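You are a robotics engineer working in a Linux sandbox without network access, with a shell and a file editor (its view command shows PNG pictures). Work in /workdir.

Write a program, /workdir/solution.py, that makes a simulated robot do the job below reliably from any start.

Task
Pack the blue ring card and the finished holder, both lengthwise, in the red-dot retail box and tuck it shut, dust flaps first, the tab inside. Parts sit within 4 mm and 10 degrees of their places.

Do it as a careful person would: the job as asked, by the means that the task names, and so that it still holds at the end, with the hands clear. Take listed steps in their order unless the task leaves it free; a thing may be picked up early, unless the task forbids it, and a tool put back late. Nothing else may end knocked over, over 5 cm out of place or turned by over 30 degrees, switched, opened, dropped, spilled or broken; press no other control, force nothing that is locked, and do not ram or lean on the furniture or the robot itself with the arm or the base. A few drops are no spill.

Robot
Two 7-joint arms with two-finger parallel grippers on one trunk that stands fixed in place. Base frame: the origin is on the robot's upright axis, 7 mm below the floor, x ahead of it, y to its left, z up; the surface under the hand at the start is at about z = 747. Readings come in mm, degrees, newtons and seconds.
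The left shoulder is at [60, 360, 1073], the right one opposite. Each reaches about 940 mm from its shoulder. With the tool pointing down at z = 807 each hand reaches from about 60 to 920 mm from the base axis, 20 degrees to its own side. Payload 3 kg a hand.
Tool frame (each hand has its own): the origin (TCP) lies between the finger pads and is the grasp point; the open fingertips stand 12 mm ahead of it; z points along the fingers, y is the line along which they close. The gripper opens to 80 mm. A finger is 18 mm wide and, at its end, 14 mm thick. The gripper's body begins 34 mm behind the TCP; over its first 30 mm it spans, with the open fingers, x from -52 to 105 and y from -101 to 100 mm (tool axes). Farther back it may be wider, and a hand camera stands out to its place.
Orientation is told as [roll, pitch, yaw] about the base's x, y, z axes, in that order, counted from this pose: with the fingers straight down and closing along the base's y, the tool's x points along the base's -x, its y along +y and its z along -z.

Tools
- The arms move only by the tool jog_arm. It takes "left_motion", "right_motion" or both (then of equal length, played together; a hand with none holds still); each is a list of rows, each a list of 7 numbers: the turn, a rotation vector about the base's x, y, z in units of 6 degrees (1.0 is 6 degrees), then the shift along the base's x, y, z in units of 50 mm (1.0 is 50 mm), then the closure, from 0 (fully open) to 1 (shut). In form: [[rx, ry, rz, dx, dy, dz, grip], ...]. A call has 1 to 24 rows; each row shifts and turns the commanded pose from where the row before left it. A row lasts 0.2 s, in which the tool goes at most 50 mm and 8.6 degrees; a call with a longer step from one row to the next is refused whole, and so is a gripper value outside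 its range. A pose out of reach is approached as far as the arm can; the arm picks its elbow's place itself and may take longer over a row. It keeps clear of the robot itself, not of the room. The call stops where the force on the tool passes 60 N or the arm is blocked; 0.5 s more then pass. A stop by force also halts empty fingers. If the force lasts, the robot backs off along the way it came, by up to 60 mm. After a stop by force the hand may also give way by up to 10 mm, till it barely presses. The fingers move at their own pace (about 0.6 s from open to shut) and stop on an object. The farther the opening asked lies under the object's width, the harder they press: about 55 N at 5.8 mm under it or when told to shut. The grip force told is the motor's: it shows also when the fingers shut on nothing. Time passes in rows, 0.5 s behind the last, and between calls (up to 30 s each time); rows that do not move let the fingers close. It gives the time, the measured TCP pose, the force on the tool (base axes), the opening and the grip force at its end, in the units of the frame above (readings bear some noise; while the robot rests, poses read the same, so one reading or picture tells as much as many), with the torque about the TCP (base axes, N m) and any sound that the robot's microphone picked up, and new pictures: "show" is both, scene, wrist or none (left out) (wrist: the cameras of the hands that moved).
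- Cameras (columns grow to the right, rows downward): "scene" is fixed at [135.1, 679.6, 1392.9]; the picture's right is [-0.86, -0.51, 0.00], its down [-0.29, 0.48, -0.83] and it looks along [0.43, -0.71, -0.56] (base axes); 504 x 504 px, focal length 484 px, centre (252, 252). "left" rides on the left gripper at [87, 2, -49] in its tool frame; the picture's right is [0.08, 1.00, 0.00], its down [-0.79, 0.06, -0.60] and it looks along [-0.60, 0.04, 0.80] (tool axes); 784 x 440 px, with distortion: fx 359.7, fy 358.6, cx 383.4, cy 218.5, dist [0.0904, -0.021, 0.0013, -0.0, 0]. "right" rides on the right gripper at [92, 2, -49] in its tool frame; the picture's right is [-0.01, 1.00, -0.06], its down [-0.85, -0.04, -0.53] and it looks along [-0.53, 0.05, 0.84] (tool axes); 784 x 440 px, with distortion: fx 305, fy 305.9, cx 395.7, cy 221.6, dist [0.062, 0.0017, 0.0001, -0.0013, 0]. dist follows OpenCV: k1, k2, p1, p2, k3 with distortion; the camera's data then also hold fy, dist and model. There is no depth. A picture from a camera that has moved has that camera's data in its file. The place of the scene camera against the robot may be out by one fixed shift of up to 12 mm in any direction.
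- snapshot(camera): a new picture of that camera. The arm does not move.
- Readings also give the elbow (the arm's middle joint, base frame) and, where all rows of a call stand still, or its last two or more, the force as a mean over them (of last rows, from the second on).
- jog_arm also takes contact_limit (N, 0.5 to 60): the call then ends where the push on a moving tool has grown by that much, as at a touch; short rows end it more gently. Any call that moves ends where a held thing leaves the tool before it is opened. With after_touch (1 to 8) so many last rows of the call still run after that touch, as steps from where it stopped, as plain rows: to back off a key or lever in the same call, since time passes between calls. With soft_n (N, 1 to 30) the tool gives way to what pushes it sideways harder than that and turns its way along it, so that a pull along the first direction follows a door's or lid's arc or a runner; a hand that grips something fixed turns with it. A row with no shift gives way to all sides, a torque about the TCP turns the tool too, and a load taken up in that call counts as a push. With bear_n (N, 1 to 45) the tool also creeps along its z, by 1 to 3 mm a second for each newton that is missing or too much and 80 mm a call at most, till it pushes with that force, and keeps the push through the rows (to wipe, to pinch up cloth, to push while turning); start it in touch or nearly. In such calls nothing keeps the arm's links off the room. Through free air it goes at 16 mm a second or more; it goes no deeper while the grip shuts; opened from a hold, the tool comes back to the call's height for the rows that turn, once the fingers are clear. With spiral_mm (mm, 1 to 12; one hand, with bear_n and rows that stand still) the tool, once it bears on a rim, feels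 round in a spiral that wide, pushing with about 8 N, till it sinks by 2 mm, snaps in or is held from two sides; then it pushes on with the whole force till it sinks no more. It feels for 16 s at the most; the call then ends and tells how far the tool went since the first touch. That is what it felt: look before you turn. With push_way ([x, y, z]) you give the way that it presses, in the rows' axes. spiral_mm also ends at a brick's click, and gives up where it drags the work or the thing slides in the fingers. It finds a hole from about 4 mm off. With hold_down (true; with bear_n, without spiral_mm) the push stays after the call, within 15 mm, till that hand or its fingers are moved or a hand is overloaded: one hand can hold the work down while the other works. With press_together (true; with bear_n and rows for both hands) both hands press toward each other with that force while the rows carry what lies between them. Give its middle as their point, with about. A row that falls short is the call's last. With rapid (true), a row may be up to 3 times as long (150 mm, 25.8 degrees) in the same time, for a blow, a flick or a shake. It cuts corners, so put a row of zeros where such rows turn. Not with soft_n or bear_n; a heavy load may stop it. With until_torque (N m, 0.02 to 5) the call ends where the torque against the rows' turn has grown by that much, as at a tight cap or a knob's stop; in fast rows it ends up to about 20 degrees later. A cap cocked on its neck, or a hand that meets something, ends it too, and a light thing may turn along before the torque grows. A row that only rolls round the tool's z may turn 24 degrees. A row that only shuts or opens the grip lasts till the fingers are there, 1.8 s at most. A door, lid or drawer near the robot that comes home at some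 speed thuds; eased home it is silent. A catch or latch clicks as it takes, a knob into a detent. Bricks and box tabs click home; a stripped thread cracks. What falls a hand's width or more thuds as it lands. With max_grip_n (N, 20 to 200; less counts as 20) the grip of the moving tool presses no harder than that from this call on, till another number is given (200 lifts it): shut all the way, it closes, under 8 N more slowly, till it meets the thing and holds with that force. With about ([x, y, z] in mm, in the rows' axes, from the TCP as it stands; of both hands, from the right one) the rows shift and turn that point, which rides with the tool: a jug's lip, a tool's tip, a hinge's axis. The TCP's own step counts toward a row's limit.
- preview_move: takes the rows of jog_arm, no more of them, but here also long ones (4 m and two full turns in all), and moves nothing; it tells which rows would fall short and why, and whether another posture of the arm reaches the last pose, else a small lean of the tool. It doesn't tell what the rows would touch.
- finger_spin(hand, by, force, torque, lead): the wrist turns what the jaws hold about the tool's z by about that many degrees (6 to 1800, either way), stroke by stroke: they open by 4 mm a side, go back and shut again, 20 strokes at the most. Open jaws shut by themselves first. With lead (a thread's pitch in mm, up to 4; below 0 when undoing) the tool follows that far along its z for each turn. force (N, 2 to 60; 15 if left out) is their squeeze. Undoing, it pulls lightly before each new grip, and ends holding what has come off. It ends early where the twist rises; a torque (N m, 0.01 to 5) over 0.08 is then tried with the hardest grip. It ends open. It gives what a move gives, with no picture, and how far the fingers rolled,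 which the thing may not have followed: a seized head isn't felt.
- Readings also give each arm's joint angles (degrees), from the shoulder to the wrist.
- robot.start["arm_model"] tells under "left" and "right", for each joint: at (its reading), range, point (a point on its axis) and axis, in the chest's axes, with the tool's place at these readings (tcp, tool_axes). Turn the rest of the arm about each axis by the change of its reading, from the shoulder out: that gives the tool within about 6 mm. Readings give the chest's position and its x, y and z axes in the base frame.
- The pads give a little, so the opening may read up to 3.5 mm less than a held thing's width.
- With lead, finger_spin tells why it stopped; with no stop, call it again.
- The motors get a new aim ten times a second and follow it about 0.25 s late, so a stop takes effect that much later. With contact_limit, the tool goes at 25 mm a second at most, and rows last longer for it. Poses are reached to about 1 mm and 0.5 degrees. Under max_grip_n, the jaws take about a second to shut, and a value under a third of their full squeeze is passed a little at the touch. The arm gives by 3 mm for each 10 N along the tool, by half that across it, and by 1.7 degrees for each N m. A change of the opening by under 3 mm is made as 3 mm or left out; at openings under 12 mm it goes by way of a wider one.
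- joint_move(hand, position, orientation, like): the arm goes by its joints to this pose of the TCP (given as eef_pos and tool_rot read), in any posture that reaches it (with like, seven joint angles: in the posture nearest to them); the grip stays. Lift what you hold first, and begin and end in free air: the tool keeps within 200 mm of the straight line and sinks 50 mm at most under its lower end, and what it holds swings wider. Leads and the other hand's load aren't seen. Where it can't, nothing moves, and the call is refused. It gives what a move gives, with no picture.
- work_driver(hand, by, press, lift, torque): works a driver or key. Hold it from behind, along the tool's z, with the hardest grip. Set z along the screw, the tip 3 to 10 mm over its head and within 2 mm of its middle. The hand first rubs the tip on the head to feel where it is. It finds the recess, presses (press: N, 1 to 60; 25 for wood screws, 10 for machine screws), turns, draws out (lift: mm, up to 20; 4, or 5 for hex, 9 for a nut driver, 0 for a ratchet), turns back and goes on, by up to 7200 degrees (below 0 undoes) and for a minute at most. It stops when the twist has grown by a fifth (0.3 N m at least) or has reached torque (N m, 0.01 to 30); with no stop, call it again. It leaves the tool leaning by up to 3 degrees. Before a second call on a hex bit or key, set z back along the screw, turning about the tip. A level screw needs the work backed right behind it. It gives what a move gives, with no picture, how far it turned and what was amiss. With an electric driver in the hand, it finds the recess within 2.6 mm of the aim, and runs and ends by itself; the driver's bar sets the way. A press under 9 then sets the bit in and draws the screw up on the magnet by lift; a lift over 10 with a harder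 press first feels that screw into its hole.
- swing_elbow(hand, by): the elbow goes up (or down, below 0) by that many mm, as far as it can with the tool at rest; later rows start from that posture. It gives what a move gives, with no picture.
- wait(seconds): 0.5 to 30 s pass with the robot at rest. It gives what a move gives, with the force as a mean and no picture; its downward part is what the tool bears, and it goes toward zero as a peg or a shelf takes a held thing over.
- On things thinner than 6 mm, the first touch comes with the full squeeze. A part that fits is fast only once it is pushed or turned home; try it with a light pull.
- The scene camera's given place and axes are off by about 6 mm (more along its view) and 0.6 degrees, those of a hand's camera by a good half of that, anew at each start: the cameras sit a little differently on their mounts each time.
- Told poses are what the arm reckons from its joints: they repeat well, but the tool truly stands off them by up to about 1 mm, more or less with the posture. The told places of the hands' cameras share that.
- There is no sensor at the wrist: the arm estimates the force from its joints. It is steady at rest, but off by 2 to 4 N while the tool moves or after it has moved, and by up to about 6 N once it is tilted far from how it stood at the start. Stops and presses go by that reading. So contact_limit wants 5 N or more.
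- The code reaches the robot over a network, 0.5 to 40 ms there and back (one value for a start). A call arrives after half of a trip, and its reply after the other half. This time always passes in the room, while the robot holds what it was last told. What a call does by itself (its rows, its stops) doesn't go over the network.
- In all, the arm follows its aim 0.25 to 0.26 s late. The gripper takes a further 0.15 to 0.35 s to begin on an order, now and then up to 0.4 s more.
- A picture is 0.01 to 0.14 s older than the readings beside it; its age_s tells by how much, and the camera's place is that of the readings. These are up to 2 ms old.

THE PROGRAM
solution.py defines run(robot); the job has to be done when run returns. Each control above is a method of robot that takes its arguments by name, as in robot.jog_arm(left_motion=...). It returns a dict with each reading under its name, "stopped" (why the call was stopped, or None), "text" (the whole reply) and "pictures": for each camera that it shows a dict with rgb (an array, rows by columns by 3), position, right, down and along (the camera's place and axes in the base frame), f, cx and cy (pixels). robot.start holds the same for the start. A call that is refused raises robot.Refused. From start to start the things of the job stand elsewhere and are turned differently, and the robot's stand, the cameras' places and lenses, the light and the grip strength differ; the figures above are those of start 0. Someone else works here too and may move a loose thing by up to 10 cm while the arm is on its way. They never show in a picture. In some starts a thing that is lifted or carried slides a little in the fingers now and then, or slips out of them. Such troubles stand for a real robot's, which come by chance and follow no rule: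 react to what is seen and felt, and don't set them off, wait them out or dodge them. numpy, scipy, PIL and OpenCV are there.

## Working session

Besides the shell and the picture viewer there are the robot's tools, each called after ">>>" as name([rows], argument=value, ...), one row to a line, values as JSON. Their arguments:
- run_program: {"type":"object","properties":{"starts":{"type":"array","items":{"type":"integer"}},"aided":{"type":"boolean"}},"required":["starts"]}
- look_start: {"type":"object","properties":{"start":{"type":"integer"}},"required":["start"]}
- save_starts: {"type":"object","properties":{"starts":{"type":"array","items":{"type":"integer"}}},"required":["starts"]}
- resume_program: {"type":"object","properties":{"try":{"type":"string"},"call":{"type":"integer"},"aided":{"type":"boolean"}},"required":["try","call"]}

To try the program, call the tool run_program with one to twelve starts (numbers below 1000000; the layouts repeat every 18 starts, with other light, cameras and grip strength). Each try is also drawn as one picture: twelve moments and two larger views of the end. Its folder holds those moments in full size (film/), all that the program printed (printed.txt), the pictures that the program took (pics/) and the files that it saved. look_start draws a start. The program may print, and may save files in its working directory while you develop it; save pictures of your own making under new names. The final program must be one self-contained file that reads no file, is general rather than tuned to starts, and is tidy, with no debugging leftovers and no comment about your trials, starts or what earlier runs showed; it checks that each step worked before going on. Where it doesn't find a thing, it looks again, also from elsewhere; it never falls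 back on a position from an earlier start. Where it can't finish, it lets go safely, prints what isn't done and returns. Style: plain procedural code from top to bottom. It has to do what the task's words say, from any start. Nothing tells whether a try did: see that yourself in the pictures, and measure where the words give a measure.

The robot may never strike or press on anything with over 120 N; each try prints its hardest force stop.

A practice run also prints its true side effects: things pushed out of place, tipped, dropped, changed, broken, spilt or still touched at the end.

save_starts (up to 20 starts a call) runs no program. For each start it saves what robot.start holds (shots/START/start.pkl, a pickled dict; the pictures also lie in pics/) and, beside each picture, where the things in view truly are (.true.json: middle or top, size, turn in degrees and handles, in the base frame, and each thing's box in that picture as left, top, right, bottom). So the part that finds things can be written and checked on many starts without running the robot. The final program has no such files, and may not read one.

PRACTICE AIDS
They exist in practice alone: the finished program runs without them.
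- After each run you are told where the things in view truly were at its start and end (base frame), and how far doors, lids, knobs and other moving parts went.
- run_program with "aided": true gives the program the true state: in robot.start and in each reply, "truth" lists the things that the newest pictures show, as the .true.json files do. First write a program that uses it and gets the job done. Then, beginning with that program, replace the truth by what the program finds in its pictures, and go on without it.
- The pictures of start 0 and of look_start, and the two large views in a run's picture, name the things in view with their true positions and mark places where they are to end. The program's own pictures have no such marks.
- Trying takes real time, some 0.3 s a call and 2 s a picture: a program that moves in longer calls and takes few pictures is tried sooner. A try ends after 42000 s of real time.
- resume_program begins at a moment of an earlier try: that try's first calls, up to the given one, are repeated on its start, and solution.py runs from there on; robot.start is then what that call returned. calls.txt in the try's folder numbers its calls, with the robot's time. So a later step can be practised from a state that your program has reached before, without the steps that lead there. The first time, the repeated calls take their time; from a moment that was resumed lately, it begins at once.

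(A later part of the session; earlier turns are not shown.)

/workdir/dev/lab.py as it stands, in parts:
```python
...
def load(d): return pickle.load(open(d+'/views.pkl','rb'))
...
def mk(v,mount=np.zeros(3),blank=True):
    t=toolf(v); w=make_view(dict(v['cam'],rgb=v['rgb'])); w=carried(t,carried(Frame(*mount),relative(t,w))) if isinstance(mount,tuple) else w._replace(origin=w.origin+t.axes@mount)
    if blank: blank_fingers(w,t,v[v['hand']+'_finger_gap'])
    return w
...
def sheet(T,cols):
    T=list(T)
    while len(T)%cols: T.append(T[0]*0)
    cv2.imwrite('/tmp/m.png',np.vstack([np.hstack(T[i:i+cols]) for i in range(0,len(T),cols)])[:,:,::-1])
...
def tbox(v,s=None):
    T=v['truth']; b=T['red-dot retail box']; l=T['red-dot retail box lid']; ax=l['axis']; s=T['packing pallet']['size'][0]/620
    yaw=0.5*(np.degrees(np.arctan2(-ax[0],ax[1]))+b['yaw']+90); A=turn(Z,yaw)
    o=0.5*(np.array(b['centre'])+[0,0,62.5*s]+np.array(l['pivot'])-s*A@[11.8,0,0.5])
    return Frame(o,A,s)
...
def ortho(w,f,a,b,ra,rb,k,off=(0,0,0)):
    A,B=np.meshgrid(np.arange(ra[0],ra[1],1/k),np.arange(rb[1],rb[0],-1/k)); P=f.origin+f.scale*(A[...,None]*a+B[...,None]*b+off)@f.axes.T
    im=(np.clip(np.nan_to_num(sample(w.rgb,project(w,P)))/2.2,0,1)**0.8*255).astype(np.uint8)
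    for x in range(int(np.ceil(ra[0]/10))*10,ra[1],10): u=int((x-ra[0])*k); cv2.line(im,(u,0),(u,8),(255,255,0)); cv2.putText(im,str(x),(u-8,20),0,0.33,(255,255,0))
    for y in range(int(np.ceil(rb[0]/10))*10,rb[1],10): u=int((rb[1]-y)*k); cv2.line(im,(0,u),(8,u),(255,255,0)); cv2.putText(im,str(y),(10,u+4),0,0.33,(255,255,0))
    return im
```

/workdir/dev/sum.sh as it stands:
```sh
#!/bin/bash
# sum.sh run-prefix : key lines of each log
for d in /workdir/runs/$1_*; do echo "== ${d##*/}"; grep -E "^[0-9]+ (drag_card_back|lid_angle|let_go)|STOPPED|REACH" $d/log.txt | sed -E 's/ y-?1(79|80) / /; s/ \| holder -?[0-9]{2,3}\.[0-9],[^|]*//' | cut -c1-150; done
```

>>> run_program(starts=[30,32,33,39,43,44,48,49,50,51,52,53], aided=true)

```text
start 30: the program ran to its end; ended at 402 s after 300 calls; force stops 0; side effects: none; picture: runs/046_start30/film.png
truly, at the start (base frame, mm): ring card middle [394.0, -194.0, 792.0], turned 92.0 degrees; finished holder middle [395.0, 196.0, 768.0], turned 162.0 degrees; red-dot retail box right dust flap middle [489.0, -69.0, 875.0], turned to 92.0 degrees (shut 0.0, open 90.0); red-dot retail box tuck tab middle [499.0, 13.0, 895.0], turned to 20.0 degrees (shut 90.0, open 22.0); red-dot retail box lid middle [499.0, 13.0, 878.0], turned to 100.0 degrees (shut 0.0, open 110.0); red-dot retail box left dust flap middle [483.0, 93.0, 875.0], turned to 92.0 degrees (shut 0.0, open 90.0); red-dot retail box middle [485.0, 12.0, 805.0], turned -88.0 degrees; green-sealed box middle [559.0, 448.0, 798.0], turned -91.0 degrees; red-sealed box middle [617.0, 445.0, 798.0], turned -91.0 degrees; packing pallet middle [446.0, 11.0, 757.0], turned -88.0 degrees; blue-sealed box middle [675.0, 446.0, 798.0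], turned -91.0 degrees; retail box leaflet middle [753.0, 39.0, 864.0], turned -92.0 degrees; orange-sealed box middle [733.0, 442.0, 798.0], turned -91.0 degrees; ribbed foam stand middle [646.0, 446.0, 748.0], turned -91.0 degrees
truly, at the end (base frame, mm): red-dot retail box right dust flap middle [488.0, -60.0, 866.0], turned to 0.9 degrees (shut 0.0, open 90.0); red-dot retail box lid middle [485.0, 12.0, 867.0], turned to -0.0 degrees (shut 0.0, open 110.0); red-dot retail box middle [484.0, 12.0, 805.0], turned -88.0 degrees; packing pallet middle [446.0, 11.0, 757.0], turned -88.0 degrees; retail box leaflet middle [753.0, 39.0, 864.0], turned -92.0 degrees
truly, parts that move: red-dot retail box right dust flap turns from 0 (shut) to 90 (open) degrees: 92 at the start, -0 to 92 on the way, 0.9 at the end; red-dot retail box tuck tab turns from 90 (shut) to 22 (open) degrees: 20 at the start, -0 to 114 on the way, 87.9 at the end; red-dot retail box lid turns from 0 (shut) to 110 (open) degrees: 100 at the start, -0 to 175 on the way, -0 at the end; red-dot retail box left dust flap turns from 0 (shut) to 90 (open) degrees: 92 at the start, -0 to 92 on the way, 0.9 at the end
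The card and the holder are packed, and the box is tucked shut.

start 32: the program ran to its end; ended at 406 s after 300 calls; force stops 0; side effects: none; picture: runs/046_start32/film.png
truly, at the start (base frame, mm): ring card middle [446.0, -104.0, 795.0], turned 95.0 degrees; finished holder middle [418.0, 283.0, 770.0], turned 154.0 degrees; red-dot retail box right dust flap middle [534.0, 26.0, 877.0], turned to 92.0 degrees (shut 0.0, open 90.0); red-dot retail box tuck tab middle [541.0, 107.0, 897.0], turned to 20.0 degrees (shut 90.0, open 22.0); red-dot retail box lid middle [540.0, 107.0, 880.0], turned to 100.0 degrees (shut 0.0, open 110.0); red-dot retail box left dust flap middle [520.0, 187.0, 877.0], turned to 92.0 degrees (shut 0.0, open 90.0); red-dot retail box middle [527.0, 106.0, 807.0], turned -85.0 degrees; packing pallet middle [487.0, 103.0, 759.0], turned -85.0 degrees; green-sealed box middle [606.0, 619.0, 800.0], turned -95.0 degrees; red-sealed box middle [664.0, 612.0, 800.0], turned -95.0 degrees; blue-sealed box middle [722.0, 610.0, 800.0], turned -95.0 degrees; retail box leaflet middle [785.0, 213.0, 866.0], turned -75.0 degrees; ribbed foam stand middle [693.0, 612.0, 750.0], turned -95.0 degrees; orange-sealed box middle [779.0, 603.0, 800.0], turned -95.0 degrees
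truly, at the end (base frame, mm): red-dot retail box lid middle [527.0, 106.0, 869.0], turned to -0.0 degrees (shut 0.0, open 110.0); red-dot retail box middle [526.0, 106.0, 807.0], turned -85.0 degrees; packing pallet middle [487.0, 103.0, 759.0], turned -85.0 degrees; retail box leaflet middle [785.0, 213.0, 866.0], turned -75.0 degrees
truly, parts that move: red-dot retail box right dust flap turns from 0 (shut) to 90 (open) degrees: 92 at the start, 0 to 92 on the way, 0.9 at the end; red-dot retail box tuck tab turns from 90 (shut) to 22 (open) degrees: 20 at the start, -0 to 123.6 on the way, 87.9 at the end; red-dot retail box lid turns from 0 (shut) to 110 (open) degrees: 100 at the start, -0 to 175 on the way, -0 at the end; red-dot retail box left dust flap turns from 0 (shut) to 90 (open) degrees: 92 at the start, -0 to 92 on the way, 0.9 at the end
The card and the holder are packed, and the box is tucked shut.

start 33: the program ran to its end; ended at 418 s after 311 calls; force stops 0; side effects: none; picture: runs/046_start33/film.png
truly, at the start (base frame, mm): ring card middle [369.0, -146.0, 803.0], turned 89.0 degrees; finished holder middle [377.0, 232.0, 783.0], turned -91.0 degrees; orange-sealed box middle [687.0, 454.0, 812.0], turned -124.0 degrees; blue-sealed box middle [640.0, 488.0, 812.0], turned -124.0 degrees; red-sealed box middle [591.0, 519.0, 812.0], turned -124.0 degrees; red-dot retail box right dust flap middle [465.0, -33.0, 881.0], turned to 92.0 degrees (shut 0.0, open 90.0); green-sealed box middle [544.0, 553.0, 812.0], turned -124.0 degrees; red-dot retail box left dust flap middle [468.0, 120.0, 881.0], turned to 92.0 degrees (shut 0.0, open 90.0); red-dot retail box tuck tab middle [480.0, 43.0, 900.0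], turned to 20.0 degrees (shut 90.0, open 22.0); ribbed foam stand middle [616.0, 504.0, 763.0], turned -124.0 degrees; red-dot retail box lid middle [479.0, 43.0, 884.0], turned to 100.0 degrees (shut 0.0, open 110.0); retail box leaflet middle [720.0, 114.0, 878.0], turned -92.0 degrees; red-dot retail box middle [466.0, 43.0, 815.0], turned -91.0 degrees; packing pallet middle [429.0, 44.0, 770.0], turned -91.0 degrees
truly, at the end (base frame, mm): red-dot retail box right dust flap middle [465.0, -25.0, 873.0], turned to 0.8 degrees (shut 0.0, open 90.0); red-dot retail box lid middle [466.0, 43.0, 874.0], turned to -0.0 degrees (shut 0.0, open 110.0); red-dot retail box middle [466.0, 43.0, 815.0], turned -91.0 degrees; retail box leaflet middle [720.0, 114.0, 878.0], turned -92.0 degrees; packing pallet middle [429.0, 44.0, 770.0], turned -91.0 degrees
truly, parts that move: red-dot retail box right dust flap turns from 0 (shut) to 90 (open) degrees: 92 at the start, -0 to 92 on the way, 0.8 at the end; red-dot retail box left dust flap turns from 0 (shut) to 90 (open) degrees: 92 at the start, -0 to 92 on the way, 0.8 at the end; red-dot retail box tuck tab turns from 90 (shut) to 22 (open) degrees: 20 at the start, -0 to 116.6 on the way, 87.8 at the end; red-dot retail box lid turns from 0 (shut) to 110 (open) degrees: 100 at the start, -0 to 175 on the way, -0 at the end
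The card and the holder are packed, and the box is tucked shut.

start 39: the program ran to its end; ended at 445 s after 323 calls; force stops 0; side effects: none; picture: runs/046_start39/film.png
truly, at the start (base frame, mm): ring card middle [398.0, -226.0, 799.0], turned 93.0 degrees; finished holder middle [365.0, 147.0, 776.0], turned 170.0 degrees; red-dot retail box right dust flap middle [488.0, -106.0, 878.0], turned to 92.0 degrees (shut 0.0, open 90.0); red-dot retail box tuck tab middle [498.0, -27.0, 898.0], turned to 20.0 degrees (shut 90.0, open 22.0); red-dot retail box left dust flap middle [481.0, 50.0, 878.0], turned to 92.0 degrees (shut 0.0, open 90.0); red-dot retail box lid middle [497.0, -27.0, 881.0], turned to 100.0 degrees (shut 0.0, open 110.0); green-sealed box middle [624.0, 380.0, 808.0], turned -47.0 degrees; red-dot retail box middle [484.0, -28.0, 811.0], turned -87.0 degrees; red-sealed box middle [668.0, 418.0, 808.0], turned -47.0 degrees; retail box leaflet middle [736.0, -140.0, 873.0], turned -85.0 degrees; packing pallet middle [447.0, -30.0, 765.0], turned -87.0 degrees; blue-sealed box middle [708.0, 459.0, 808.0], turned -47.0 degrees; ribbed foam stand middle [687.0, 439.0, 757.0], turned -47.0 degrees
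truly, at the end (base frame, mm): red-dot retail box right dust flap middle [487.0, -97.0, 870.0], turned to 0.8 degrees (shut 0.0, open 90.0); red-dot retail box lid middle [484.0, -28.0, 871.0], turned to -0.0 degrees (shut 0.0, open 110.0); red-dot retail box middle [484.0, -28.0, 811.0], turned -87.0 degrees; retail box leaflet middle [736.0, -140.0, 873.0], turned -85.0 degrees; packing pallet middle [447.0, -30.0, 765.0], turned -87.0 degrees
truly, parts that move: red-dot retail box right dust flap turns from 0 (shut) to 90 (open) degrees: 92 at the start, -0 to 92 on the way, 0.8 at the end; red-dot retail box tuck tab turns from 90 (shut) to 22 (open) degrees: 20 at the start, -0 to 123 on the way, 87.8 at the end; red-dot retail box left dust flap turns from 0 (shut) to 90 (open) degrees: 92 at the start, -0 to 92 on the way, 0.8 at the end; red-dot retail box lid turns from 0 (shut) to 110 (open) degrees: 100 at the start, -0 to 175 on the way, -0 at the end; export carton right bottom flap turns from 90 (shut) to 0 (open) degrees: -0 at the start, -0 to -0 on the way, -0 at the end
The card and the holder are packed, and the box is tucked shut.

start 43: the program ran to its end; ended at 402 s after 299 calls; force stops 0; side effects: none; picture: runs/046_start43/film.png
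truly, at the start (base frame, mm): ring card middle [440.0, -191.0, 792.0], turned 89.0 degrees; finished holder middle [450.0, 192.0, 771.0], turned -91.0 degrees; red-dot retail box right dust flap middle [538.0, -77.0, 871.0], turned to 92.0 degrees (shut 0.0, open 90.0); red-dot retail box left dust flap middle [542.0, 78.0, 871.0], turned to 92.0 degrees (shut 0.0, open 90.0); red-dot retail box tuck tab middle [553.0, 0.0, 891.0], turned to 20.0 degrees (shut 90.0, open 22.0); red-dot retail box lid middle [553.0, 0.0, 874.0], turned to 100.0 degrees (shut 0.0, open 110.0); green-sealed box middle [653.0, 463.0, 801.0], turned -79.0 degrees; red-dot retail box middle [540.0, 0.0, 804.0], turned -91.0 degrees; red-sealed box middle [710.0, 472.0, 801.0], turned -79.0 degrees; retail box leaflet middle [826.0, 68.0, 866.0], turned -84.0 degrees; packing pallet middle [502.0, 1.0, 758.0], turned -91.0 degrees; blue-sealed box middle [767.0, 484.0, 801.0], turned -79.0 degrees; ribbed foam stand middle [739.0, 479.0, 751.0], turned -79.0 degrees; orange-sealed box middle [824.0, 493.0, 801.0], turned -79.0 degrees
truly, at the end (base frame, mm): red-dot retail box right dust flap middle [537.0, -68.0, 862.0], turned to 0.9 degrees (shut 0.0, open 90.0); red-dot retail box lid middle [539.0, 0.0, 864.0], turned to -0.0 degrees (shut 0.0, open 110.0); red-dot retail box middle [539.0, 0.0, 804.0], turned -91.0 degrees; packing pallet middle [502.0, 1.0, 758.0], turned -91.0 degrees; retail box leaflet middle [826.0, 68.0, 866.0], turned -84.0 degrees
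truly, parts that move: red-dot retail box right dust flap turns from 0 (shut) to 90 (open) degrees: 92 at the start, -0 to 92 on the way, 0.9 at the end; red-dot retail box left dust flap turns from 0 (shut) to 90 (open) degrees: 92 at the start, -0 to 92 on the way, 0.9 at the end; red-dot retail box tuck tab turns from 90 (shut) to 22 (open) degrees: 20 at the start, -0 to 118.1 on the way, 87.8 at the end; red-dot retail box lid turns from 0 (shut) to 110 (open) degrees: 100 at the start, -0 to 175 on the way, -0 at the end
The card and the holder are packed, and the box is tucked shut.

start 44: the program ran to its end; ended at 398 s after 299 calls; force stops 0; side effects: none; picture: runs/046_start44/film.png
truly, at the start (base frame, mm): ring card middle [485.0, -307.0, 793.0], turned 84.0 degrees; finished holder middle [524.0, 84.0, 768.0], turned -1.0 degrees; red-dot retail box left dust flap middle [613.0, -33.0, 876.0], turned to 92.0 degrees (shut 0.0, open 90.0); red-dot retail box right dust flap middle [597.0, -195.0, 876.0], turned to 92.0 degrees (shut 0.0, open 90.0); green-sealed box middle [699.0, 314.0, 798.0], turned -101.0 degrees; red-dot retail box tuck tab middle [619.0, -115.0, 897.0], turned to 20.0 degrees (shut 90.0, open 22.0); red-sealed box middle [756.0, 302.0, 798.0], turned -101.0 degrees; red-dot retail box lid middle [618.0, -115.0, 879.0], turned to 100.0 degrees (shut 0.0, open 110.0); blue-sealed box middle [813.0, 293.0, 798.0], turned -101.0 degrees; orange-sealed box middle [870.0, 280.0, 798.0], turned -101.0 degrees; ribbed foam stand middle [785.0, 298.0, 748.0], turned -101.0 degrees; red-dot retail box middle [604.0, -114.0, 805.0], turned -96.0 degrees; packing pallet middle [565.0, -110.0, 757.0],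 turned -96.0 degrees
truly, at the end (base frame, mm): red-dot retail box lid middle [604.0, -114.0, 868.0], turned to -0.0 degrees (shut 0.0, open 110.0); red-dot retail box middle [603.0, -114.0, 805.0], turned -96.0 degrees; retail box leaflet middle [844.0, -183.0, 864.0], turned -97.0 degrees; packing pallet middle [565.0, -110.0, 757.0], turned -96.0 degrees
truly, parts that move: red-dot retail box left dust flap turns from 0 (shut) to 90 (open) degrees: 92 at the start, -0 to 92 on the way, 0.8 at the end; red-dot retail box right dust flap turns from 0 (shut) to 90 (open) degrees: 92 at the start, -0 to 92 on the way, 0.8 at the end; red-dot retail box tuck tab turns from 90 (shut) to 22 (open) degrees: 20 at the start, -0 to 118.4 on the way, 87.9 at the end; red-dot retail box lid turns from 0 (shut) to 110 (open) degrees: 100 at the start, -0 to 175 on the way, -0 at the end
The card and the holder are packed, and the box is tucked shut.

start 48: the program ran to its end; ended at 406 s after 300 calls; force stops 0; side effects: none; picture: runs/046_start48/film.png
truly, at the start (base frame, mm): ring card middle [394.0, -194.0, 792.0], turned 92.0 degrees; finished holder middle [395.0, 196.0, 768.0], turned 162.0 degrees; red-dot retail box left dust flap middle [483.0, 93.0, 875.0], turned to 92.0 degrees (shut 0.0, open 90.0); red-dot retail box tuck tab middle [499.0, 13.0, 895.0], turned to 20.0 degrees (shut 90.0, open 22.0); red-dot retail box lid middle [499.0, 13.0, 878.0], turned to 100.0 degrees (shut 0.0, open 110.0); red-dot retail box right dust flap middle [489.0, -69.0, 875.0], turned to 92.0 degrees (shut 0.0, open 90.0); red-dot retail box middle [485.0, 12.0, 805.0], turned -88.0 degrees; packing pallet middle [446.0,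 11.0, 757.0], turned -88.0 degrees; retail box leaflet middle [753.0, 39.0, 864.0], turned -92.0 degrees; green-sealed box middle [559.0, 448.0, 798.0], turned -91.0 degrees; red-sealed box middle [617.0, 445.0, 798.0], turned -91.0 degrees; blue-sealed box middle [675.0, 446.0, 798.0], turned -91.0 degrees; ribbed foam stand middle [646.0, 446.0, 748.0], turned -91.0 degrees; orange-sealed box middle [733.0, 442.0, 798.0], turned -91.0 degrees
truly, at the end (base frame, mm): red-dot retail box right dust flap middle [487.0, -60.0, 866.0], turned to 0.9 degrees (shut 0.0, open 90.0); red-dot retail box lid middle [485.0, 12.0, 867.0], turned to -0.0 degrees (shut 0.0, open 110.0); red-dot retail box middle [484.0, 12.0, 805.0], turned -88.0 degrees; packing pallet middle [446.0, 11.0, 757.0], turned -88.0 degrees; retail box leaflet middle [753.0, 39.0, 864.0], turned -92.0 degrees
truly, parts that move: red-dot retail box left dust flap turns from 0 (shut) to 90 (open) degrees: 92 at the start, -0 to 92 on the way, 0.9 at the end; red-dot retail box tuck tab turns from 90 (shut) to 22 (open) degrees: 20 at the start, 0.3 to 123.3 on the way, 87.8 at the end; red-dot retail box lid turns from 0 (shut) to 110 (open) degrees: 100 at the start, -0 to 175 on the way, -0 at the end; red-dot retail box right dust flap turns from 0 (shut) to 90 (open) degrees: 92 at the start, -0 to 92 on the way, 0.9 at the end
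The card and the holder are packed, and the box is tucked shut.
Not done: the holder was not seen within 4 mm of its place.

start 49: the program ran to its end; ended at 409 s after 300 calls; force stops 0; side effects: none; picture: runs/046_start49/film.png
truly, at the start (base frame, mm): ring card middle [514.0, -159.0, 793.0], turned 93.0 degrees; finished holder middle [472.0, 236.0, 770.0], turned -173.0 degrees; red-dot retail box right dust flap middle [603.0, -38.0, 872.0], turned to 92.0 degrees (shut 0.0, open 90.0); red-dot retail box tuck tab middle [612.0, 39.0, 891.0], turned to 20.0 degrees (shut 90.0, open 22.0); red-dot retail box left dust flap middle [595.0, 116.0, 872.0], turned to 92.0 degrees (shut 0.0, open 90.0); red-dot retail box lid middle [611.0, 39.0, 874.0], turned to 100.0 degrees (shut 0.0, open 110.0); red-dot retail box middle [599.0, 39.0, 805.0], turned -87.0 degrees; packing pallet middle [561.0, 37.0, 759.0], turned -87.0 degrees; retail box leaflet middle [892.0, 47.0, 867.0], turned -83.0 degrees
truly, at the end (base frame, mm): red-dot retail box right dust flap middle [602.0, -29.0, 863.0], turned to 0.9 degrees (shut 0.0, open 90.0); red-dot retail box lid middle [598.0, 39.0, 864.0], turned to -0.0 degrees (shut 0.0, open 110.0); red-dot retail box middle [598.0, 39.0, 805.0], turned -87.0 degrees; packing pallet middle [561.0, 37.0, 759.0], turned -87.0 degrees; retail box leaflet middle [892.0, 47.0, 867.0], turned -83.0 degrees
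truly, parts that move: red-dot retail box right dust flap turns from 0 (shut) to 90 (open) degrees: 92 at the start, -0 to 92 on the way, 0.9 at the end; red-dot retail box tuck tab turns from 90 (shut) to 22 (open) degrees: 20 at the start, -0 to 111.3 on the way, 87.8 at the end; red-dot retail box left dust flap turns from 0 (shut) to 90 (open) degrees: 92 at the start, -0 to 92 on the way, 0.9 at the end; red-dot retail box lid turns from 0 (shut) to 110 (open) degrees: 100 at the start, -0 to 175 on the way, -0 at the end
The card and the holder are packed, and the box is tucked shut.

start 50: the program ran to its end; ended at 414 s after 301 calls; force stops 0; side effects: none; picture: runs/046_start50/film.png
truly, at the start (base frame, mm): ring card middle [446.0, -104.0, 795.0], turned 95.0 degrees; finished holder middle [417.0, 282.0, 770.0], turned 154.0 degrees; red-dot retail box left dust flap middle [520.0, 186.0, 877.0], turned to 92.0 degrees (shut 0.0, open 90.0); red-dot retail box tuck tab middle [541.0, 107.0, 897.0], turned to 20.0 degrees (shut 90.0, open 22.0); red-dot retail box lid middle [540.0, 107.0, 880.0], turned to 100.0 degrees (shut 0.0, open 110.0); green-sealed box middle [606.0, 619.0, 800.0], turned -95.0 degrees; red-dot retail box middle [527.0, 106.0, 807.0], turned -85.0 degrees; red-sealed box middle [664.0, 612.0, 800.0], turned -95.0 degrees; retail box leaflet middle [785.0, 213.0, 866.0], turned -75.0 degrees; blue-sealed box middle [722.0, 609.0, 800.0], turned -95.0 degrees
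truly, at the end (base frame, mm): red-dot retail box right dust flap middle [533.0, 34.0, 868.0], turned to 0.9 degrees (shut 0.0, open 90.0); red-dot retail box lid middle [527.0, 106.0, 869.0], turned to -0.0 degrees (shut 0.0, open 110.0); red-dot retail box tuck tab middle [516.0, 105.0, 863.0], turned to 87.9 degrees (shut 90.0, open 22.0); red-dot retail box middle [526.0, 106.0, 807.0], turned -85.0 degrees; packing pallet middle [487.0, 102.0, 759.0], turned -85.0 degrees; retail box leaflet middle [785.0, 213.0, 866.0], turned -75.0 degrees
truly, parts that move: red-dot retail box left dust flap turns from 0 (shut) to 90 (open) degrees: 92 at the start, -0 to 92 on the way, 0.9 at the end; red-dot retail box tuck tab turns from 90 (shut) to 22 (open) degrees: 20 at the start, -0 to 119.2 on the way, 87.9 at the end; red-dot retail box lid turns from 0 (shut) to 110 (open) degrees: 100 at the start, -0 to 175 on the way, -0 at the end; red-dot retail box right dust flap turns from 0 (shut) to 90 (open) degrees: 92 at the start, -0 to 92 on the way, 0.9 at the end
The card and the holder are packed, and the box is tucked shut.

start 51: the program ran to its end; ended at 402 s after 299 calls; force stops 0; side effects: none; picture: runs/046_start51/film.png
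truly, at the start (base frame, mm): ring card middle [369.0, -146.0, 803.0], turned 89.0 degrees; finished holder middle [377.0, 232.0, 783.0], turned -91.0 degrees; red-dot retail box left dust flap middle [468.0, 120.0, 881.0], turned to 92.0 degrees (shut 0.0, open 90.0); red-dot retail box tuck tab middle [480.0, 43.0, 900.0], turned to 20.0 degrees (shut 90.0, open 22.0); red-dot retail box lid middle [479.0, 43.0, 884.0], turned to 100.0 degrees (shut 0.0, open 110.0); red-dot retail box middle [466.0, 43.0, 815.0], turned -91.0 degrees; retail box leaflet middle [720.0, 114.0, 878.0], turned -92.0 degrees; red-sealed box middle [591.0, 519.0, 812.0], turned -124.0 degrees; blue-sealed box middle [640.0, 488.0, 812.0], turned -124.0 degrees; packing pallet middle [429.0, 44.0, 770.0], turned -91.0 degrees; orange-sealed box middle [687.0, 454.0, 812.0], turned -124.0 degrees; green-sealed box middle [544.0, 553.0, 812.0], turned -124.0 degrees; ribbed foam stand middle [616.0, 504.0, 763.0], turned -124.0 degrees
truly, at the end (base frame, mm): red-dot retail box right dust flap middle [465.0, -25.0, 873.0], turned to 0.8 degrees (shut 0.0, open 90.0); red-dot retail box lid middle [466.0, 43.0, 874.0], turned to -0.0 degrees (shut 0.0, open 110.0); red-dot retail box middle [465.0, 43.0, 815.0], turned -91.0 degrees; packing pallet middle [429.0, 44.0, 770.0], turned -91.0 degrees; retail box leaflet middle [720.0, 114.0, 878.0], turned -92.0 degrees
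truly, parts that move: red-dot retail box left dust flap turns from 0 (shut) to 90 (open) degrees: 92 at the start, -0 to 92 on the way, 0.8 at the end; red-dot retail box tuck tab turns from 90 (shut) to 22 (open) degrees: 20 at the start, -0 to 116.1 on the way, 87.8 at the end; red-dot retail box lid turns from 0 (shut) to 110 (open) degrees: 100 at the start, -0 to 175 on the way, -0 at the end; red-dot retail box right dust flap turns from 0 (shut) to 90 (open) degrees: 92 at the start, -0 to 92 on the way, 0.8 at the end
The card and the holder are packed, and the box is tucked shut.

start 52: the program ran to its end; ended at 403 s after 300 calls; force stops 0; side effects: none; picture: runs/046_start52/film.png
truly, at the start (base frame, mm): ring card middle [465.0, -146.0, 805.0], turned 92.0 degrees; finished holder middle [453.0, 222.0, 782.0], turned 180.0 degrees; red-dot retail box right dust flap middle [556.0, -26.0, 884.0], turned to 92.0 degrees (shut 0.0, open 90.0); red-dot retail box tuck tab middle [566.0, 53.0, 904.0], turned to 20.0 degrees (shut 90.0, open 22.0); red-dot retail box lid middle [565.0, 53.0, 887.0], turned to 100.0 degrees (shut 0.0, open 110.0); red-dot retail box left dust flap middle [549.0, 130.0, 884.0], turned to 92.0 degrees (shut 0.0, open 90.0); red-dot retail box middle [552.0, 52.0, 817.0], turned -88.0 degrees; packing pallet middle [514.0, 50.0, 771.0], turned -88.0 degrees; red-sealed box middle [704.0, 493.0, 812.0], turned -126.0 degrees; blue-sealed box middle [752.0, 460.0, 812.0], turned -126.0 degrees; green-sealed box middle [659.0, 529.0, 812.0], turned -126.0 degrees; orange-sealed box middle [797.0, 425.0, 812.0], turned -126.0 degrees; retail box leaflet middle [807.0, -7.0, 879.0], turned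 -93.0 degrees; ribbed foam stand middle [728.0, 478.0, 763.0], turned -126.0 degrees
truly, at the end (base frame, mm): red-dot retail box right dust flap middle [555.0, -17.0, 876.0], turned to 0.8 degrees (shut 0.0, open 90.0); red-dot retail box lid middle [552.0, 52.0, 877.0], turned to -0.0 degrees (shut 0.0, open 110.0); red-dot retail box middle [551.0, 52.0, 817.0], turned -88.0 degrees; packing pallet middle [514.0, 50.0, 771.0], turned -88.0 degrees; retail box leaflet middle [807.0, -7.0, 879.0], turned -93.0 degrees
truly, parts that move: red-dot retail box right dust flap turns from 0 (shut) to 90 (open) degrees: 92 at the start, 0.4 to 92 on the way, 0.8 at the end; red-dot retail box tuck tab turns from 90 (shut) to 22 (open) degrees: 20 at the start, -0 to 115.9 on the way, 87.8 at the end; red-dot retail box lid turns from 0 (shut) to 110 (open) degrees: 100 at the start, -0 to 175 on the way, -0 at the end; red-dot retail box left dust flap turns from 0 (shut) to 90 (open) degrees: 92 at the start, -0 to 92 on the way, 0.8 at the end
The card and the holder are packed, and the box is tucked shut.

start 53: the program ran to its end; ended at 407 s after 300 calls; force stops 0; side effects: none; picture: runs/046_start53/film.png
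truly, at the start (base frame, mm): ring card middle [411.0, -168.0, 804.0], turned 96.0 degrees; finished holder middle [378.0, 210.0, 781.0], turned 46.0 degrees; red-dot retail box right dust flap middle [492.0, -44.0, 882.0], turned to 92.0 degrees (shut 0.0, open 90.0); red-dot retail box tuck tab middle [497.0, 33.0, 901.0], turned to 20.0 degrees (shut 90.0, open 22.0); red-dot retail box lid middle [496.0, 33.0, 885.0], turned to 100.0 degrees (shut 0.0, open 110.0); red-dot retail box left dust flap middle [476.0, 108.0, 882.0], turned to 92.0 degrees (shut 0.0, open 90.0); red-dot retail box middle [483.0, 32.0, 816.0], turned -84.0 degrees; packing pallet middle [446.0, 28.0, 771.0], turned -84.0 degrees; retail box leaflet middle [757.0, 21.0, 879.0], turned -84.0 degrees; red-sealed box middle [545.0, 492.0, 814.0], turned -105.0 degrees; green-sealed box middle [489.0, 509.0, 814.0], turned -105.0 degrees; blue-sealed box middle [601.0, 479.0, 814.0], turned -105.0 degrees; orange-sealed box middle [657.0, 462.0, 814.0], turned -105.0 degrees; ribbed foam stand middle [573.0, 487.0, 763.0], turned -105.0 degrees
truly, at the end (base frame, mm): red-dot retail box lid middle [483.0, 31.0, 875.0], turned to -0.0 degrees (shut 0.0, open 110.0); red-dot retail box tuck tab middle [473.0, 30.0, 869.0], turned to 87.8 degrees (shut 90.0, open 22.0); red-dot retail box middle [483.0, 31.0, 816.0], turned -84.0 degrees; packing pallet middle [446.0, 28.0, 771.0], turned -84.0 degrees; retail box leaflet middle [757.0, 21.0, 879.0], turned -84.0 degrees
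truly, parts that move: red-dot retail box right dust flap turns from 0 (shut) to 90 (open) degrees: 92 at the start, -0 to 92 on the way, 0.8 at the end; red-dot retail box tuck tab turns from 90 (shut) to 22 (open) degrees: 20 at the start, -0 to 116.9 on the way, 87.8 at the end; red-dot retail box lid turns from 0 (shut) to 110 (open) degrees: 100 at the start, -0 to 175 on the way, -0 at the end; red-dot retail box left dust flap turns from 0 (shut) to 90 (open) degrees: 92 at the start, -0 to 92 on the way, 0.8 at the end
The card and the holder are packed, and the box is tucked shut.
```

```bash
cd /workdir && python dev/land.py 046 | cut -c1-220; dev/sum.sh 046 | cut -c1-220 | head -60; cat dev/land.py | head -40
```

```text
046_30 c: 7.0,-1.3,46 t0 h1 > 7.0,-1.3,-10 t0 h0 > 7.0,-1.3,-10 t0 h0 | h: -0.9,2.0,55 t90 h12 > -1.0,1.0,-34 t91 h9 > -1.0,1.0,-34 t91 h9 |
046_32 c: 7.0,-0.6,46 t0 h1 > 7.0,-0.6,-9 t0 h0 > 7.0,-0.6,-9 t0 h0 | h: -1.9,1.2,55 t90 h11 > -2.0,0.2,-34 t91 h8 > -2.0,0.2,-34 t90 h8 |
046_33 c: 7.0,-0.9,45 t0 h1 > -1.0,-0.0,-9 t9 h-1 > 8.0,0.1,-9 t0 h-0 | h: -1.0,1.0,54 t90 h11 > -4.0,0.9,-31 t97 h7 > -1.0,1.0,-32 t90 h7 |
046_39 c: 6.9,-1.3,45 t0 h1 > 4.0,-0.2,-9 t3 h0 > 7.0,0.7,-9 t0 h-1 | h: -0.9,3.0,55 t90 h10 > -4.9,2.2,-32 t98 h7 > -0.9,3.0,-32 t90 h7 |
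046_43 c: 7.0,1.2,39 t0 h0 > 7.0,1.2,-9 t0 h-1 > 8.0,1.2,-9 t0 h-1 | h: -2.0,2.0,56 t90 h11 > -5.0,1.9,-32 t97 h7 > -1.0,2.0,-32 t90 h7 |
046_44 c: 6.2,-1.4,46 t0 h-1 > 6.2,-1.4,-9 t0 h0 > 8.1,-0.2,-9 t0 h0 | h: -1.1,0.9,56 t90 h11 > -0.8,-2.1,-33 t91 h7 > -0.8,-2.1,-33 t91 h7 |
046_48 c: 6.0,-0.2,46 t0 h0 > 7.0,-0.3,-10 t0 h0 > 7.0,-0.3,-10 t0 h0 | h: 1.1,2.0,55 t90 h10 > 0.1,2.0,-34 t90 h9 > 1.1,2.0,-34 t90 h9 |
046_49 c: 6.0,-0.3,45 t0 h-0 > 7.0,-0.4,-9 t0 h1 > 8.0,-0.4,-9 t0 h1 | h: -1.9,1.1,53 t90 h11 > -1.9,1.1,-33 t91 h8 > -1.9,1.1,-33 t91 h8 |
046_50 c: 6.1,0.5,41 t1 h1 > 7.0,-0.6,-9 t0 h0 > 7.0,-0.6,-9 t0 h0 | h: -1.9,1.2,54 t90 h13 > -1.9,1.2,-34 t91 h8 > -0.9,1.1,-34 t90 h8 |
046_51 c: 6.0,0.1,46 t0 h1 > 7.0,0.1,-9 t0 h-0 > 8.0,-0.9,-9 t0 h-0 | h: -2.0,1.0,53 t90 h13 > -2.0,-0.0,-31 t91 h7 > -1.0,-0.0,-32 t90 h7 |
046_52 c: 7.0,-1.3,45 t0 h0 > 6.0,-1.2,-9 t1 h0 > 7.0,-1.3,-9 t0 h0 | h: -1.0,1.0,54 t90 h14 > -2.0,0.1,-32 t91 h8 > -1.0,1.0,-32 t91 h8 |
046_53 c: 6.2,1.4,45 t0 h1 > 5.0,-0.5,-9 t0 h1 > 7.0,-0.8,-9 t0 h1 | h: -0.8,2.1,55 t90 h10 > -0.9,1.1,-32 t91 h8 > -0.9,1.1,-32 t91 h8 |
== 046_start30
280 lid_angle 19.3 box t1 | card 6.0,-1.2,-10 t1 h0 | holder -2.0,1.1,-34 t89 y1 h8 | L13 R13 lid 22 tab 103
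290 lid_angle -1.9 box t1 | card 6.0,-1.2,-10 t1 h0 | holder -1.0,1.0,-34 t89 y1 h8 | L1 R1 lid -0 tab 88
300 let_go - box t0 | card 7.0,-1.3,-10 t0 h0 | holder -1.0,1.0,-34 t91 y1 h9 | L1 R1 lid -0 tab 88
== 046_start32
280 lid_angle 21.8 box t2 | card 7.0,-0.6,-9 t2 h0 | holder -2.0,0.2,-33 t88 y0 h8 | L14 R14 lid 24 tab 104
290 lid_angle -1.4 box t1 | card 7.0,-0.6,-9 t1 h0 | holder -2.0,0.2,-33 t89 y0 h8 | L1 R1 lid -0 tab 88
300 let_go - box t0 | card 7.0,-0.6,-9 t0 h0 | holder -2.0,0.2,-34 t90 y0 h8 | L1 R1 lid -0 tab 88
== 046_start33
204 drag_card_back 7.9 box t0 | card 8.0,0.1,-9 t0 h-0| L91 R91 lid 137 tab 12
291 lid_angle 24.9 box t2 | card 7.0,0.1,-10 t2 h-0 | holder -0.0,1.0,-32 t84 y0 h8 | L16 R16 lid 27 tab 105
301 lid_angle -1.2 box t2 | card 8.0,0.1,-10 t2 h-0 | holder -2.0,1.0,-32 t88 y0 h8 | L1 R1 lid -0 tab 88
311 let_go - box t0 | card 8.0,0.1,-9 t0 h-0 | holder -1.0,1.0,-32 t90 y-1 h7 | L1 R1 lid -0 tab 88
== 046_start39
204 drag_card_back -7.6 box t0 | card -1.0,1.0,-9 t9 h-1| L91 R91 lid 137 tab 12
216 drag_card_back 6.2 box t0 | card 6.0,0.7,-9 t0 h-1| L91 R91 lid 137 tab 12
303 lid_angle 16.9 box t2 | card 7.1,1.6,-9 t2 h0 | holder -1.8,3.1,-32 t88 y0 h8 | L11 R11 lid 19 tab 102
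313 lid_angle 1.1 box t2 | card 7.1,1.6,-9 t2 h0 | holder -0.8,3.0,-32 t88 y0 h8 | L1 R1 lid -0 tab 88
323 let_go - box t0 | card 7.0,0.7,-9 t0 h-1 | holder -0.9,3.0,-32 t90 y-1 h7 | L1 R1 lid -0 tab 88
== 046_start43
279 lid_angle 24.2 box t2 | card 8.0,1.1,-9 t2 h0 | holder -0.0,2.0,-32 t83 y0 h8 | L16 R16 lid 27 tab 105
289 lid_angle 0.6 box t2 | card 8.0,1.1,-9 t2 h0 | holder -0.0,2.0,-32 t84 y0 h8 | L1 R1 lid -0 tab 88
299 let_go - box t0 | card 8.0,1.2,-9 t0 h-1 | holder -1.0,2.0,-32 t90 y0 h7 | L1 R1 lid -0 tab 88
== 046_start44
REACH 226 ['fold_flap'] ['row 3 (row 3: the arm is stretched; short by 4.0 mm and 0.0 degrees)']
279 lid_angle 18.5 box t1 | card 7.0,0.7,-10 t1 h0 | holder -1.9,-1.2,-34 t89 y1 h8 | L12 R12 lid 21 tab 103
289 lid_angle -1.3 box t1 | card 7.0,0.6,-10 t1 h0 | holder -1.9,-1.2,-34 t89 y0 h8 | L1 R1 lid -0 tab 88
299 let_go - box t0 | card 8.1,-0.2,-9 t0 h0 | holder -0.8,-2.1,-33 t91 y0 h7 | L1 R1 lid -0 tab 88
== 046_start48
280 lid_angle 18.8 box t2 | card 7.0,-0.3,-10 t2 h0 | holder 0.1,2.0,-34 t88 y1 h8 | L12 R12 lid 21 tab 103
290 lid_angle 1.5 box t2 | card 7.0,-0.3,-10 t2 h0 | holder 0.1,2.0,-34 t89 y1 h8 | L1 R1 lid -0 tab 88
300 let_go - box t0 | card 7.0,-0.3,-10 t0 h0 | holder 1.1,2.0,-34 t90 y0 h9 | L1 R1 lid -0 tab 88
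== 046_start49
280 lid_angle 17.7 box t2 | card 7.9,-1.4,-9 t2 h1 | holder 0.0,0.0,-32 t83 y0 h7 | L11 R11 lid 20 tab 102
290 lid_angle 0.4 box t2 | card 8.0,-0.4,-9 t2 h1 | holder 0.1,1.0,-32 t84 y0 h7 | L1 R1 lid -0 tab 88
300 let_go - box t0 | card 8.0,-0.4,-9 t0 h1 | holder -1.9,1.1,-33 t91 y0 h8 | L1 R1 lid -0 tab 88
== 046_start50
281 lid_angle 20.0 box t2 | card 7.0,-0.6,-9 t2 h0 | holder -1.9,1.2,-33 t88 y0 h8 | L13 R13 lid 22 tab 104
291 lid_angle 1.1 box t2 | card 7.0,-0.6,-9 t2 h0 | holder -1.9,1.2,-33 t88 y0 h8 | L1 R1 lid -0 tab 88
301 let_go - box t0 | card 7.0,-0.6,-9 t0 h0 | holder -0.9,1.1,-34 t90 y0 h8 | L1 R1 lid -0 tab 88
== 046_start51
279 lid_angle 19.4 box t2 | card 8.0,-0.9,-9 t2 h-0 | holder -2.0,-0.0,-31 t88 y0 h8 | L13 R13 lid 22 tab 103
289 lid_angle -0.5 box t1 | card 8.0,-0.9,-9 t1 h-0 | holder -2.0,-0.0,-31 t89 y0 h8 | L1 R1 lid -0 tab 88
299 let_go - box t0 | card 8.0,-0.9,-9 t0 h-0 | holder -1.0,-0.0,-32 t90 y-1 h7 | L1 R1 lid -0 tab 88
== 046_start52
280 lid_angle 20.2 box t2 | card 7.0,-1.3,-9 t2 h0 | holder -2.0,0.1,-32 t88 y0 h8 | L13 R13 lid 23 tab 104
290 lid_angle 0.2 box t1 | card 6.9,-1.4,-9 t1 h0 | holder -1.9,1.1,-32 t89 y0 h7 | L1 R1 lid -0 tab 88
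300 let_go - box t0 | card 7.0,-1.3,-9 t0 h0 | holder -1.0,1.0,-32 t91 y0 h8 | L1 R1 lid -0 tab 88
== 046_start53
280 lid_angle 19.0 box t2 | card 7.0,-0.8,-9 t2 h-0 | holder -1.9,1.2,-31 t88 y0 h8 | L12 R12 lid 21 tab 103
290 lid_angle -0.2 box t2 | card 7.0,-0.8,-9 t2 h-0 | holder -0.9,1.1,-31 t88 y0 h7 | L1 R1 lid -0 tab 88
300 let_go - box t0 | card 7.0,-0.8,-9 t0 h1 | holder -0.9,1.1,-32 t91 y0 h8 | L1 R1 lid -0 tab 88
import sys,glob,re
exec(open('/workdir/dev/lab.py').read()); np.set_printoptions(precision=1)
for d in sorted(sum([glob.glob('/workdir/runs/'+a+'_*') for a in sys.argv[1:]],[])):
    L=open(d+'/trace.txt').read().split('\n'); out=d[-11:].replace('start','')
    for h,n in(('r','card'),('l','holder')):
        R=[l for l in L if f' lower_into_box {h} ' in l]
        g=lambda l:re.sub(r' y-?\d+','',re.search(n+r' ([^|]*)',l).group(1))
        if len(R)>3: out+=f" {n[0]}: {g(R[-3])}> {g(R[-1])}> {g(L[-2])}|"
    print(out)
```

```bash
cd /workdir && for d in runs/046_*; do echo $d $(grep -E "holder_in_box|card_in_box" $d/log.txt | tail -4 | awk '{print $2,$3}' | tr '\n' ' ') $(grep holder_in_box $d/log.txt | tail -1 | cut -d'|' -f2,3); done; cat dev/lab.py | head -50
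```

```text
runs/046_start30 card_in_box 6.4 holder_in_box 0.7 card_in_box 6.9 holder_in_box -0.3 card 7.0,-1.3,-10 t0 y-180 h0 | holder -1.0,1.0,-34 t91 y1 h9
runs/046_start32 card_in_box 6.9 holder_in_box -0.3 card_in_box 8.9 holder_in_box -0.3 card 7.0,-0.6,-9 t0 y-180 h0 | holder -2.0,0.2,-34 t90 y0 h8
runs/046_start33 card_in_box 7.9 card_in_box -7.4 card_in_box 7.9 holder_in_box -0.3 card 8.0,0.1,-9 t0 y-180 h-0 | holder -1.0,1.0,-32 t90 y-1 h7
runs/046_start39 card_in_box 6.6 holder_in_box 1.6 card_in_box 8.0 holder_in_box 1.6 card 7.0,0.7,-9 t0 y-180 h-1 | holder -0.9,3.0,-32 t90 y-1 h7
runs/046_start43 card_in_box 7.1 holder_in_box 0.7 card_in_box 8.0 holder_in_box 1.6 card 8.0,1.2,-9 t0 y-180 h-1 | holder -1.0,2.0,-32 t90 y0 h7
runs/046_start44 card_in_box 6.5 holder_in_box -3.3 card_in_box 7.0 holder_in_box -3.3 card 8.1,-0.2,-9 t0 y-180 h0 | holder -0.8,-2.1,-33 t91 y0 h7
runs/046_start48 card_in_box 6.4 holder_in_box 1.7 card_in_box 6.9 holder_in_box 9.6 card 7.0,-0.3,-10 t0 y-180 h0 | holder 1.1,2.0,-34 t90 y0 h9
runs/046_start49 card_in_box 7.1 holder_in_box 0.7 card_in_box 8.5 holder_in_box 1.6 card 8.0,-0.4,-9 t0 y-180 h1 | holder -1.9,1.1,-33 t91 y0 h8
runs/046_start50 card_in_box 6.4 holder_in_box 1.7 card_in_box 7.4 holder_in_box 0.7 card 7.0,-0.6,-9 t0 y-180 h0 | holder -0.9,1.1,-34 t90 y0 h8
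runs/046_start51 card_in_box 7.4 holder_in_box -0.3 card_in_box 7.9 holder_in_box 0.7 card 8.0,-0.9,-9 t0 y-180 h-0 | holder -1.0,-0.0,-32 t90 y-1 h7
runs/046_start52 card_in_box 6.6 holder_in_box -0.3 card_in_box 6.6 holder_in_box -0.3 card 7.0,-1.3,-9 t0 y-180 h0 | holder -1.0,1.0,-32 t91 y0 h8
runs/046_start53 card_in_box 7.0 holder_in_box 0.7 card_in_box 7.5 holder_in_box 0.7 card 7.0,-0.8,-9 t0 y-180 h1 | holder -0.9,1.1,-32 t91 y0 h8
import glob,pickle,sys,time
for _f in sorted(glob.glob('/workdir/src/[a-z]_*.py')): exec(open(_f).read())
np.set_printoptions(precision=2,suppress=True,linewidth=170)
def load(d): return pickle.load(open(d+'/views.pkl','rb'))
def toolf(v,h=None):
    h=h or v['hand']; return Frame(np.array(v[h+'_eef_pos']),Rotation.from_euler('xyz',v[h+'_tool_rot'],degrees=True).as_matrix()@TOOL_DOWN,1.0)
def mk(v,mount=np.zeros(3),blank=True):
    t=toolf(v); w=make_view(dict(v['cam'],rgb=v['rgb'])); w=carried(t,carried(Frame(*mount),relative(t,w))) if isinstance(mount,tuple) else w._replace(origin=w.origin+t.axes@mount)
    if blank: blank_fingers(w,t,v[v['hand']+'_finger_gap'])
    return w
def overlay(view,items,centre=None,half=None,N=(520,400)):
    im=np.clip(view.rgb/2.2,0,1)**0.8*255
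    P=np.vstack([f.origin+np.array(m)[:,:2].reshape(-1,3)@f.axes.T*f.scale for m,f in items]); uv=np.clip(project(view,P),0,[784,440])
    c=(uv.min(0)+uv.max(0))/2; k=-max(((uv.max(0)-uv.min(0))+30)/N)
    M=np.array([[k,0,c[0]-k*N[0]/2],[0,k,c[1]-k*N[1]/2]])
    im=cv2.warpAffine(im.astype(np.uint8),M,N,flags=cv2.INTER_CUBIC|cv2.WARP_INVERSE_MAP)
    for m,f in items:
        m=np.array(m,float); con=contrasts(view,m,f.origin[None],f.axes[None]*f.scale,1)[0]
        q=(project(view,f.origin+m[:,:2]@f.axes.T*f.scale)-M[:,2])/k
        for (a,b),c in zip(q,con):
            a,b=a+.2*(b-a),b+.2*(a-b)
            if np.isfinite(c): cv2.line(im,tuple((a*16).astype(int).tolist()),tuple((b*16).astype(int).tolist()),(255,255,0) if c>0.025 else (255,0,0),1,cv2.LINE_AA,4)
    return im
def sheet(T,cols):
    T=list(T)
    while len(T)%cols: T.append(T[0]*0)
    cv2.imwrite('/tmp/m.png',np.vstack([np.hstack(T[i:i+cols]) for i in range(0,len(T),cols)])[:,:,::-1])
RUNS=sorted(glob.glob('/workdir/runs/010_*')+glob.glob('/workdir/runs/016_*'))
try: MF=pickle.load(open('/workdir/dev/mounts_f.pkl','rb'))
except Exception: MF={}
def tbox(v,s=None):
    T=v['truth']; b=T['red-dot retail box']; l=T['red-dot retail box lid']; ax=l['axis']; s=T['packing pallet']['size'][0]/620
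    yaw=0.5*(np.degrees(np.arctan2(-ax[0],ax[1]))+b['yaw']+90); A=turn(Z,yaw)
    o=0.5*(np.array(b['centre'])+[0,0,62.5*s]+np.array(l['pivot'])-s*A@[11.8,0,0.5])
    return Frame(o,A,s)
def views(d,L,tag,h=None): 
    V=[v for v in L if v['tag']==tag and h in(None,v['hand'])]; return V,[mk(v,MF[d,v['hand']][:3]) for v in V]
def diff(t,f): return np.r_[within(t,f.origin),Rotation.from_matrix(t.axes.T@f.axes).as_rotvec(degrees=True),100*(f.scale/t.scale-1)]
def tholder(v):
    T=v['truth']; t=T['finished holder']; s=T['packing pallet']['size'][0]/620; th=np.degrees((t['foot_top_z'][1]-t['foot_top_z'][0]-56*s)/(146*s))
    return Frame(np.array(t['centre']),turn(Z,t['yaw']+90)@turn(X,-th),s)
def tcard(v):
    T=v['truth']; t=T['ring card']; s=T['packing pallet']['size'][0]/620
    return Frame(np.array(t['centre'])+[0,0,50*s],turn(Z,t['yaw']-90),s)
def ortho(w,f,a,b,ra,rb,k,off=(0,0,0)):
    A,B=np.meshgrid(np.arange(ra[0],ra[1],1/k),np.arange(rb[1],rb[0],-1/k)); P=f.origin+f.scale*(A[...,None]*a+B[...,None]*b+off)@f.axes.T
    im=(np.clip(np.nan_to_num(sample(w.rgb,project(w,P)))/2.2,0,1)**0.8*255).astype(np.uint8)
    for x in range(int(np.ceil(ra[0]/10))*10,ra[1],10): u=int((x-ra[0])*k); cv2.line(im,(u,0),(u,8),(255,255,0)); cv2.putText(im,str(x),(u-8,20),0,0.33,(255,255,0))
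    for y in range(int(np.ceil(rb[0]/10))*10,rb[1],10): u=int((rb[1]-y)*k); cv2.line(im,(0,u),(8,u),(255,255,0)); cv2.putText(im,str(y),(10,u+4),0,0.33,(255,255,0))
    return im
```

```bash
cd /workdir && cat > /tmp/v.py <<'EOF'
exec(open('/workdir/dev/lab.py').read())
T=[]
for s in (48,43,33,30):
    L=load(f'/workdir/runs/046_start{s}')
    V=[v for v in L if v['tag']=='measure_box' and v['hand']=='left']
    for v in (V[-5],V[-2]):
        w=mk(v,v['mount']); b=tbox(v)
        T.append(ortho(w,b,-Y,X,(-85,85),(-20,20),5,(0,0,-78)))
sheet(T,2)
EOF
python /tmp/v.py
```

```text
(no output)
```

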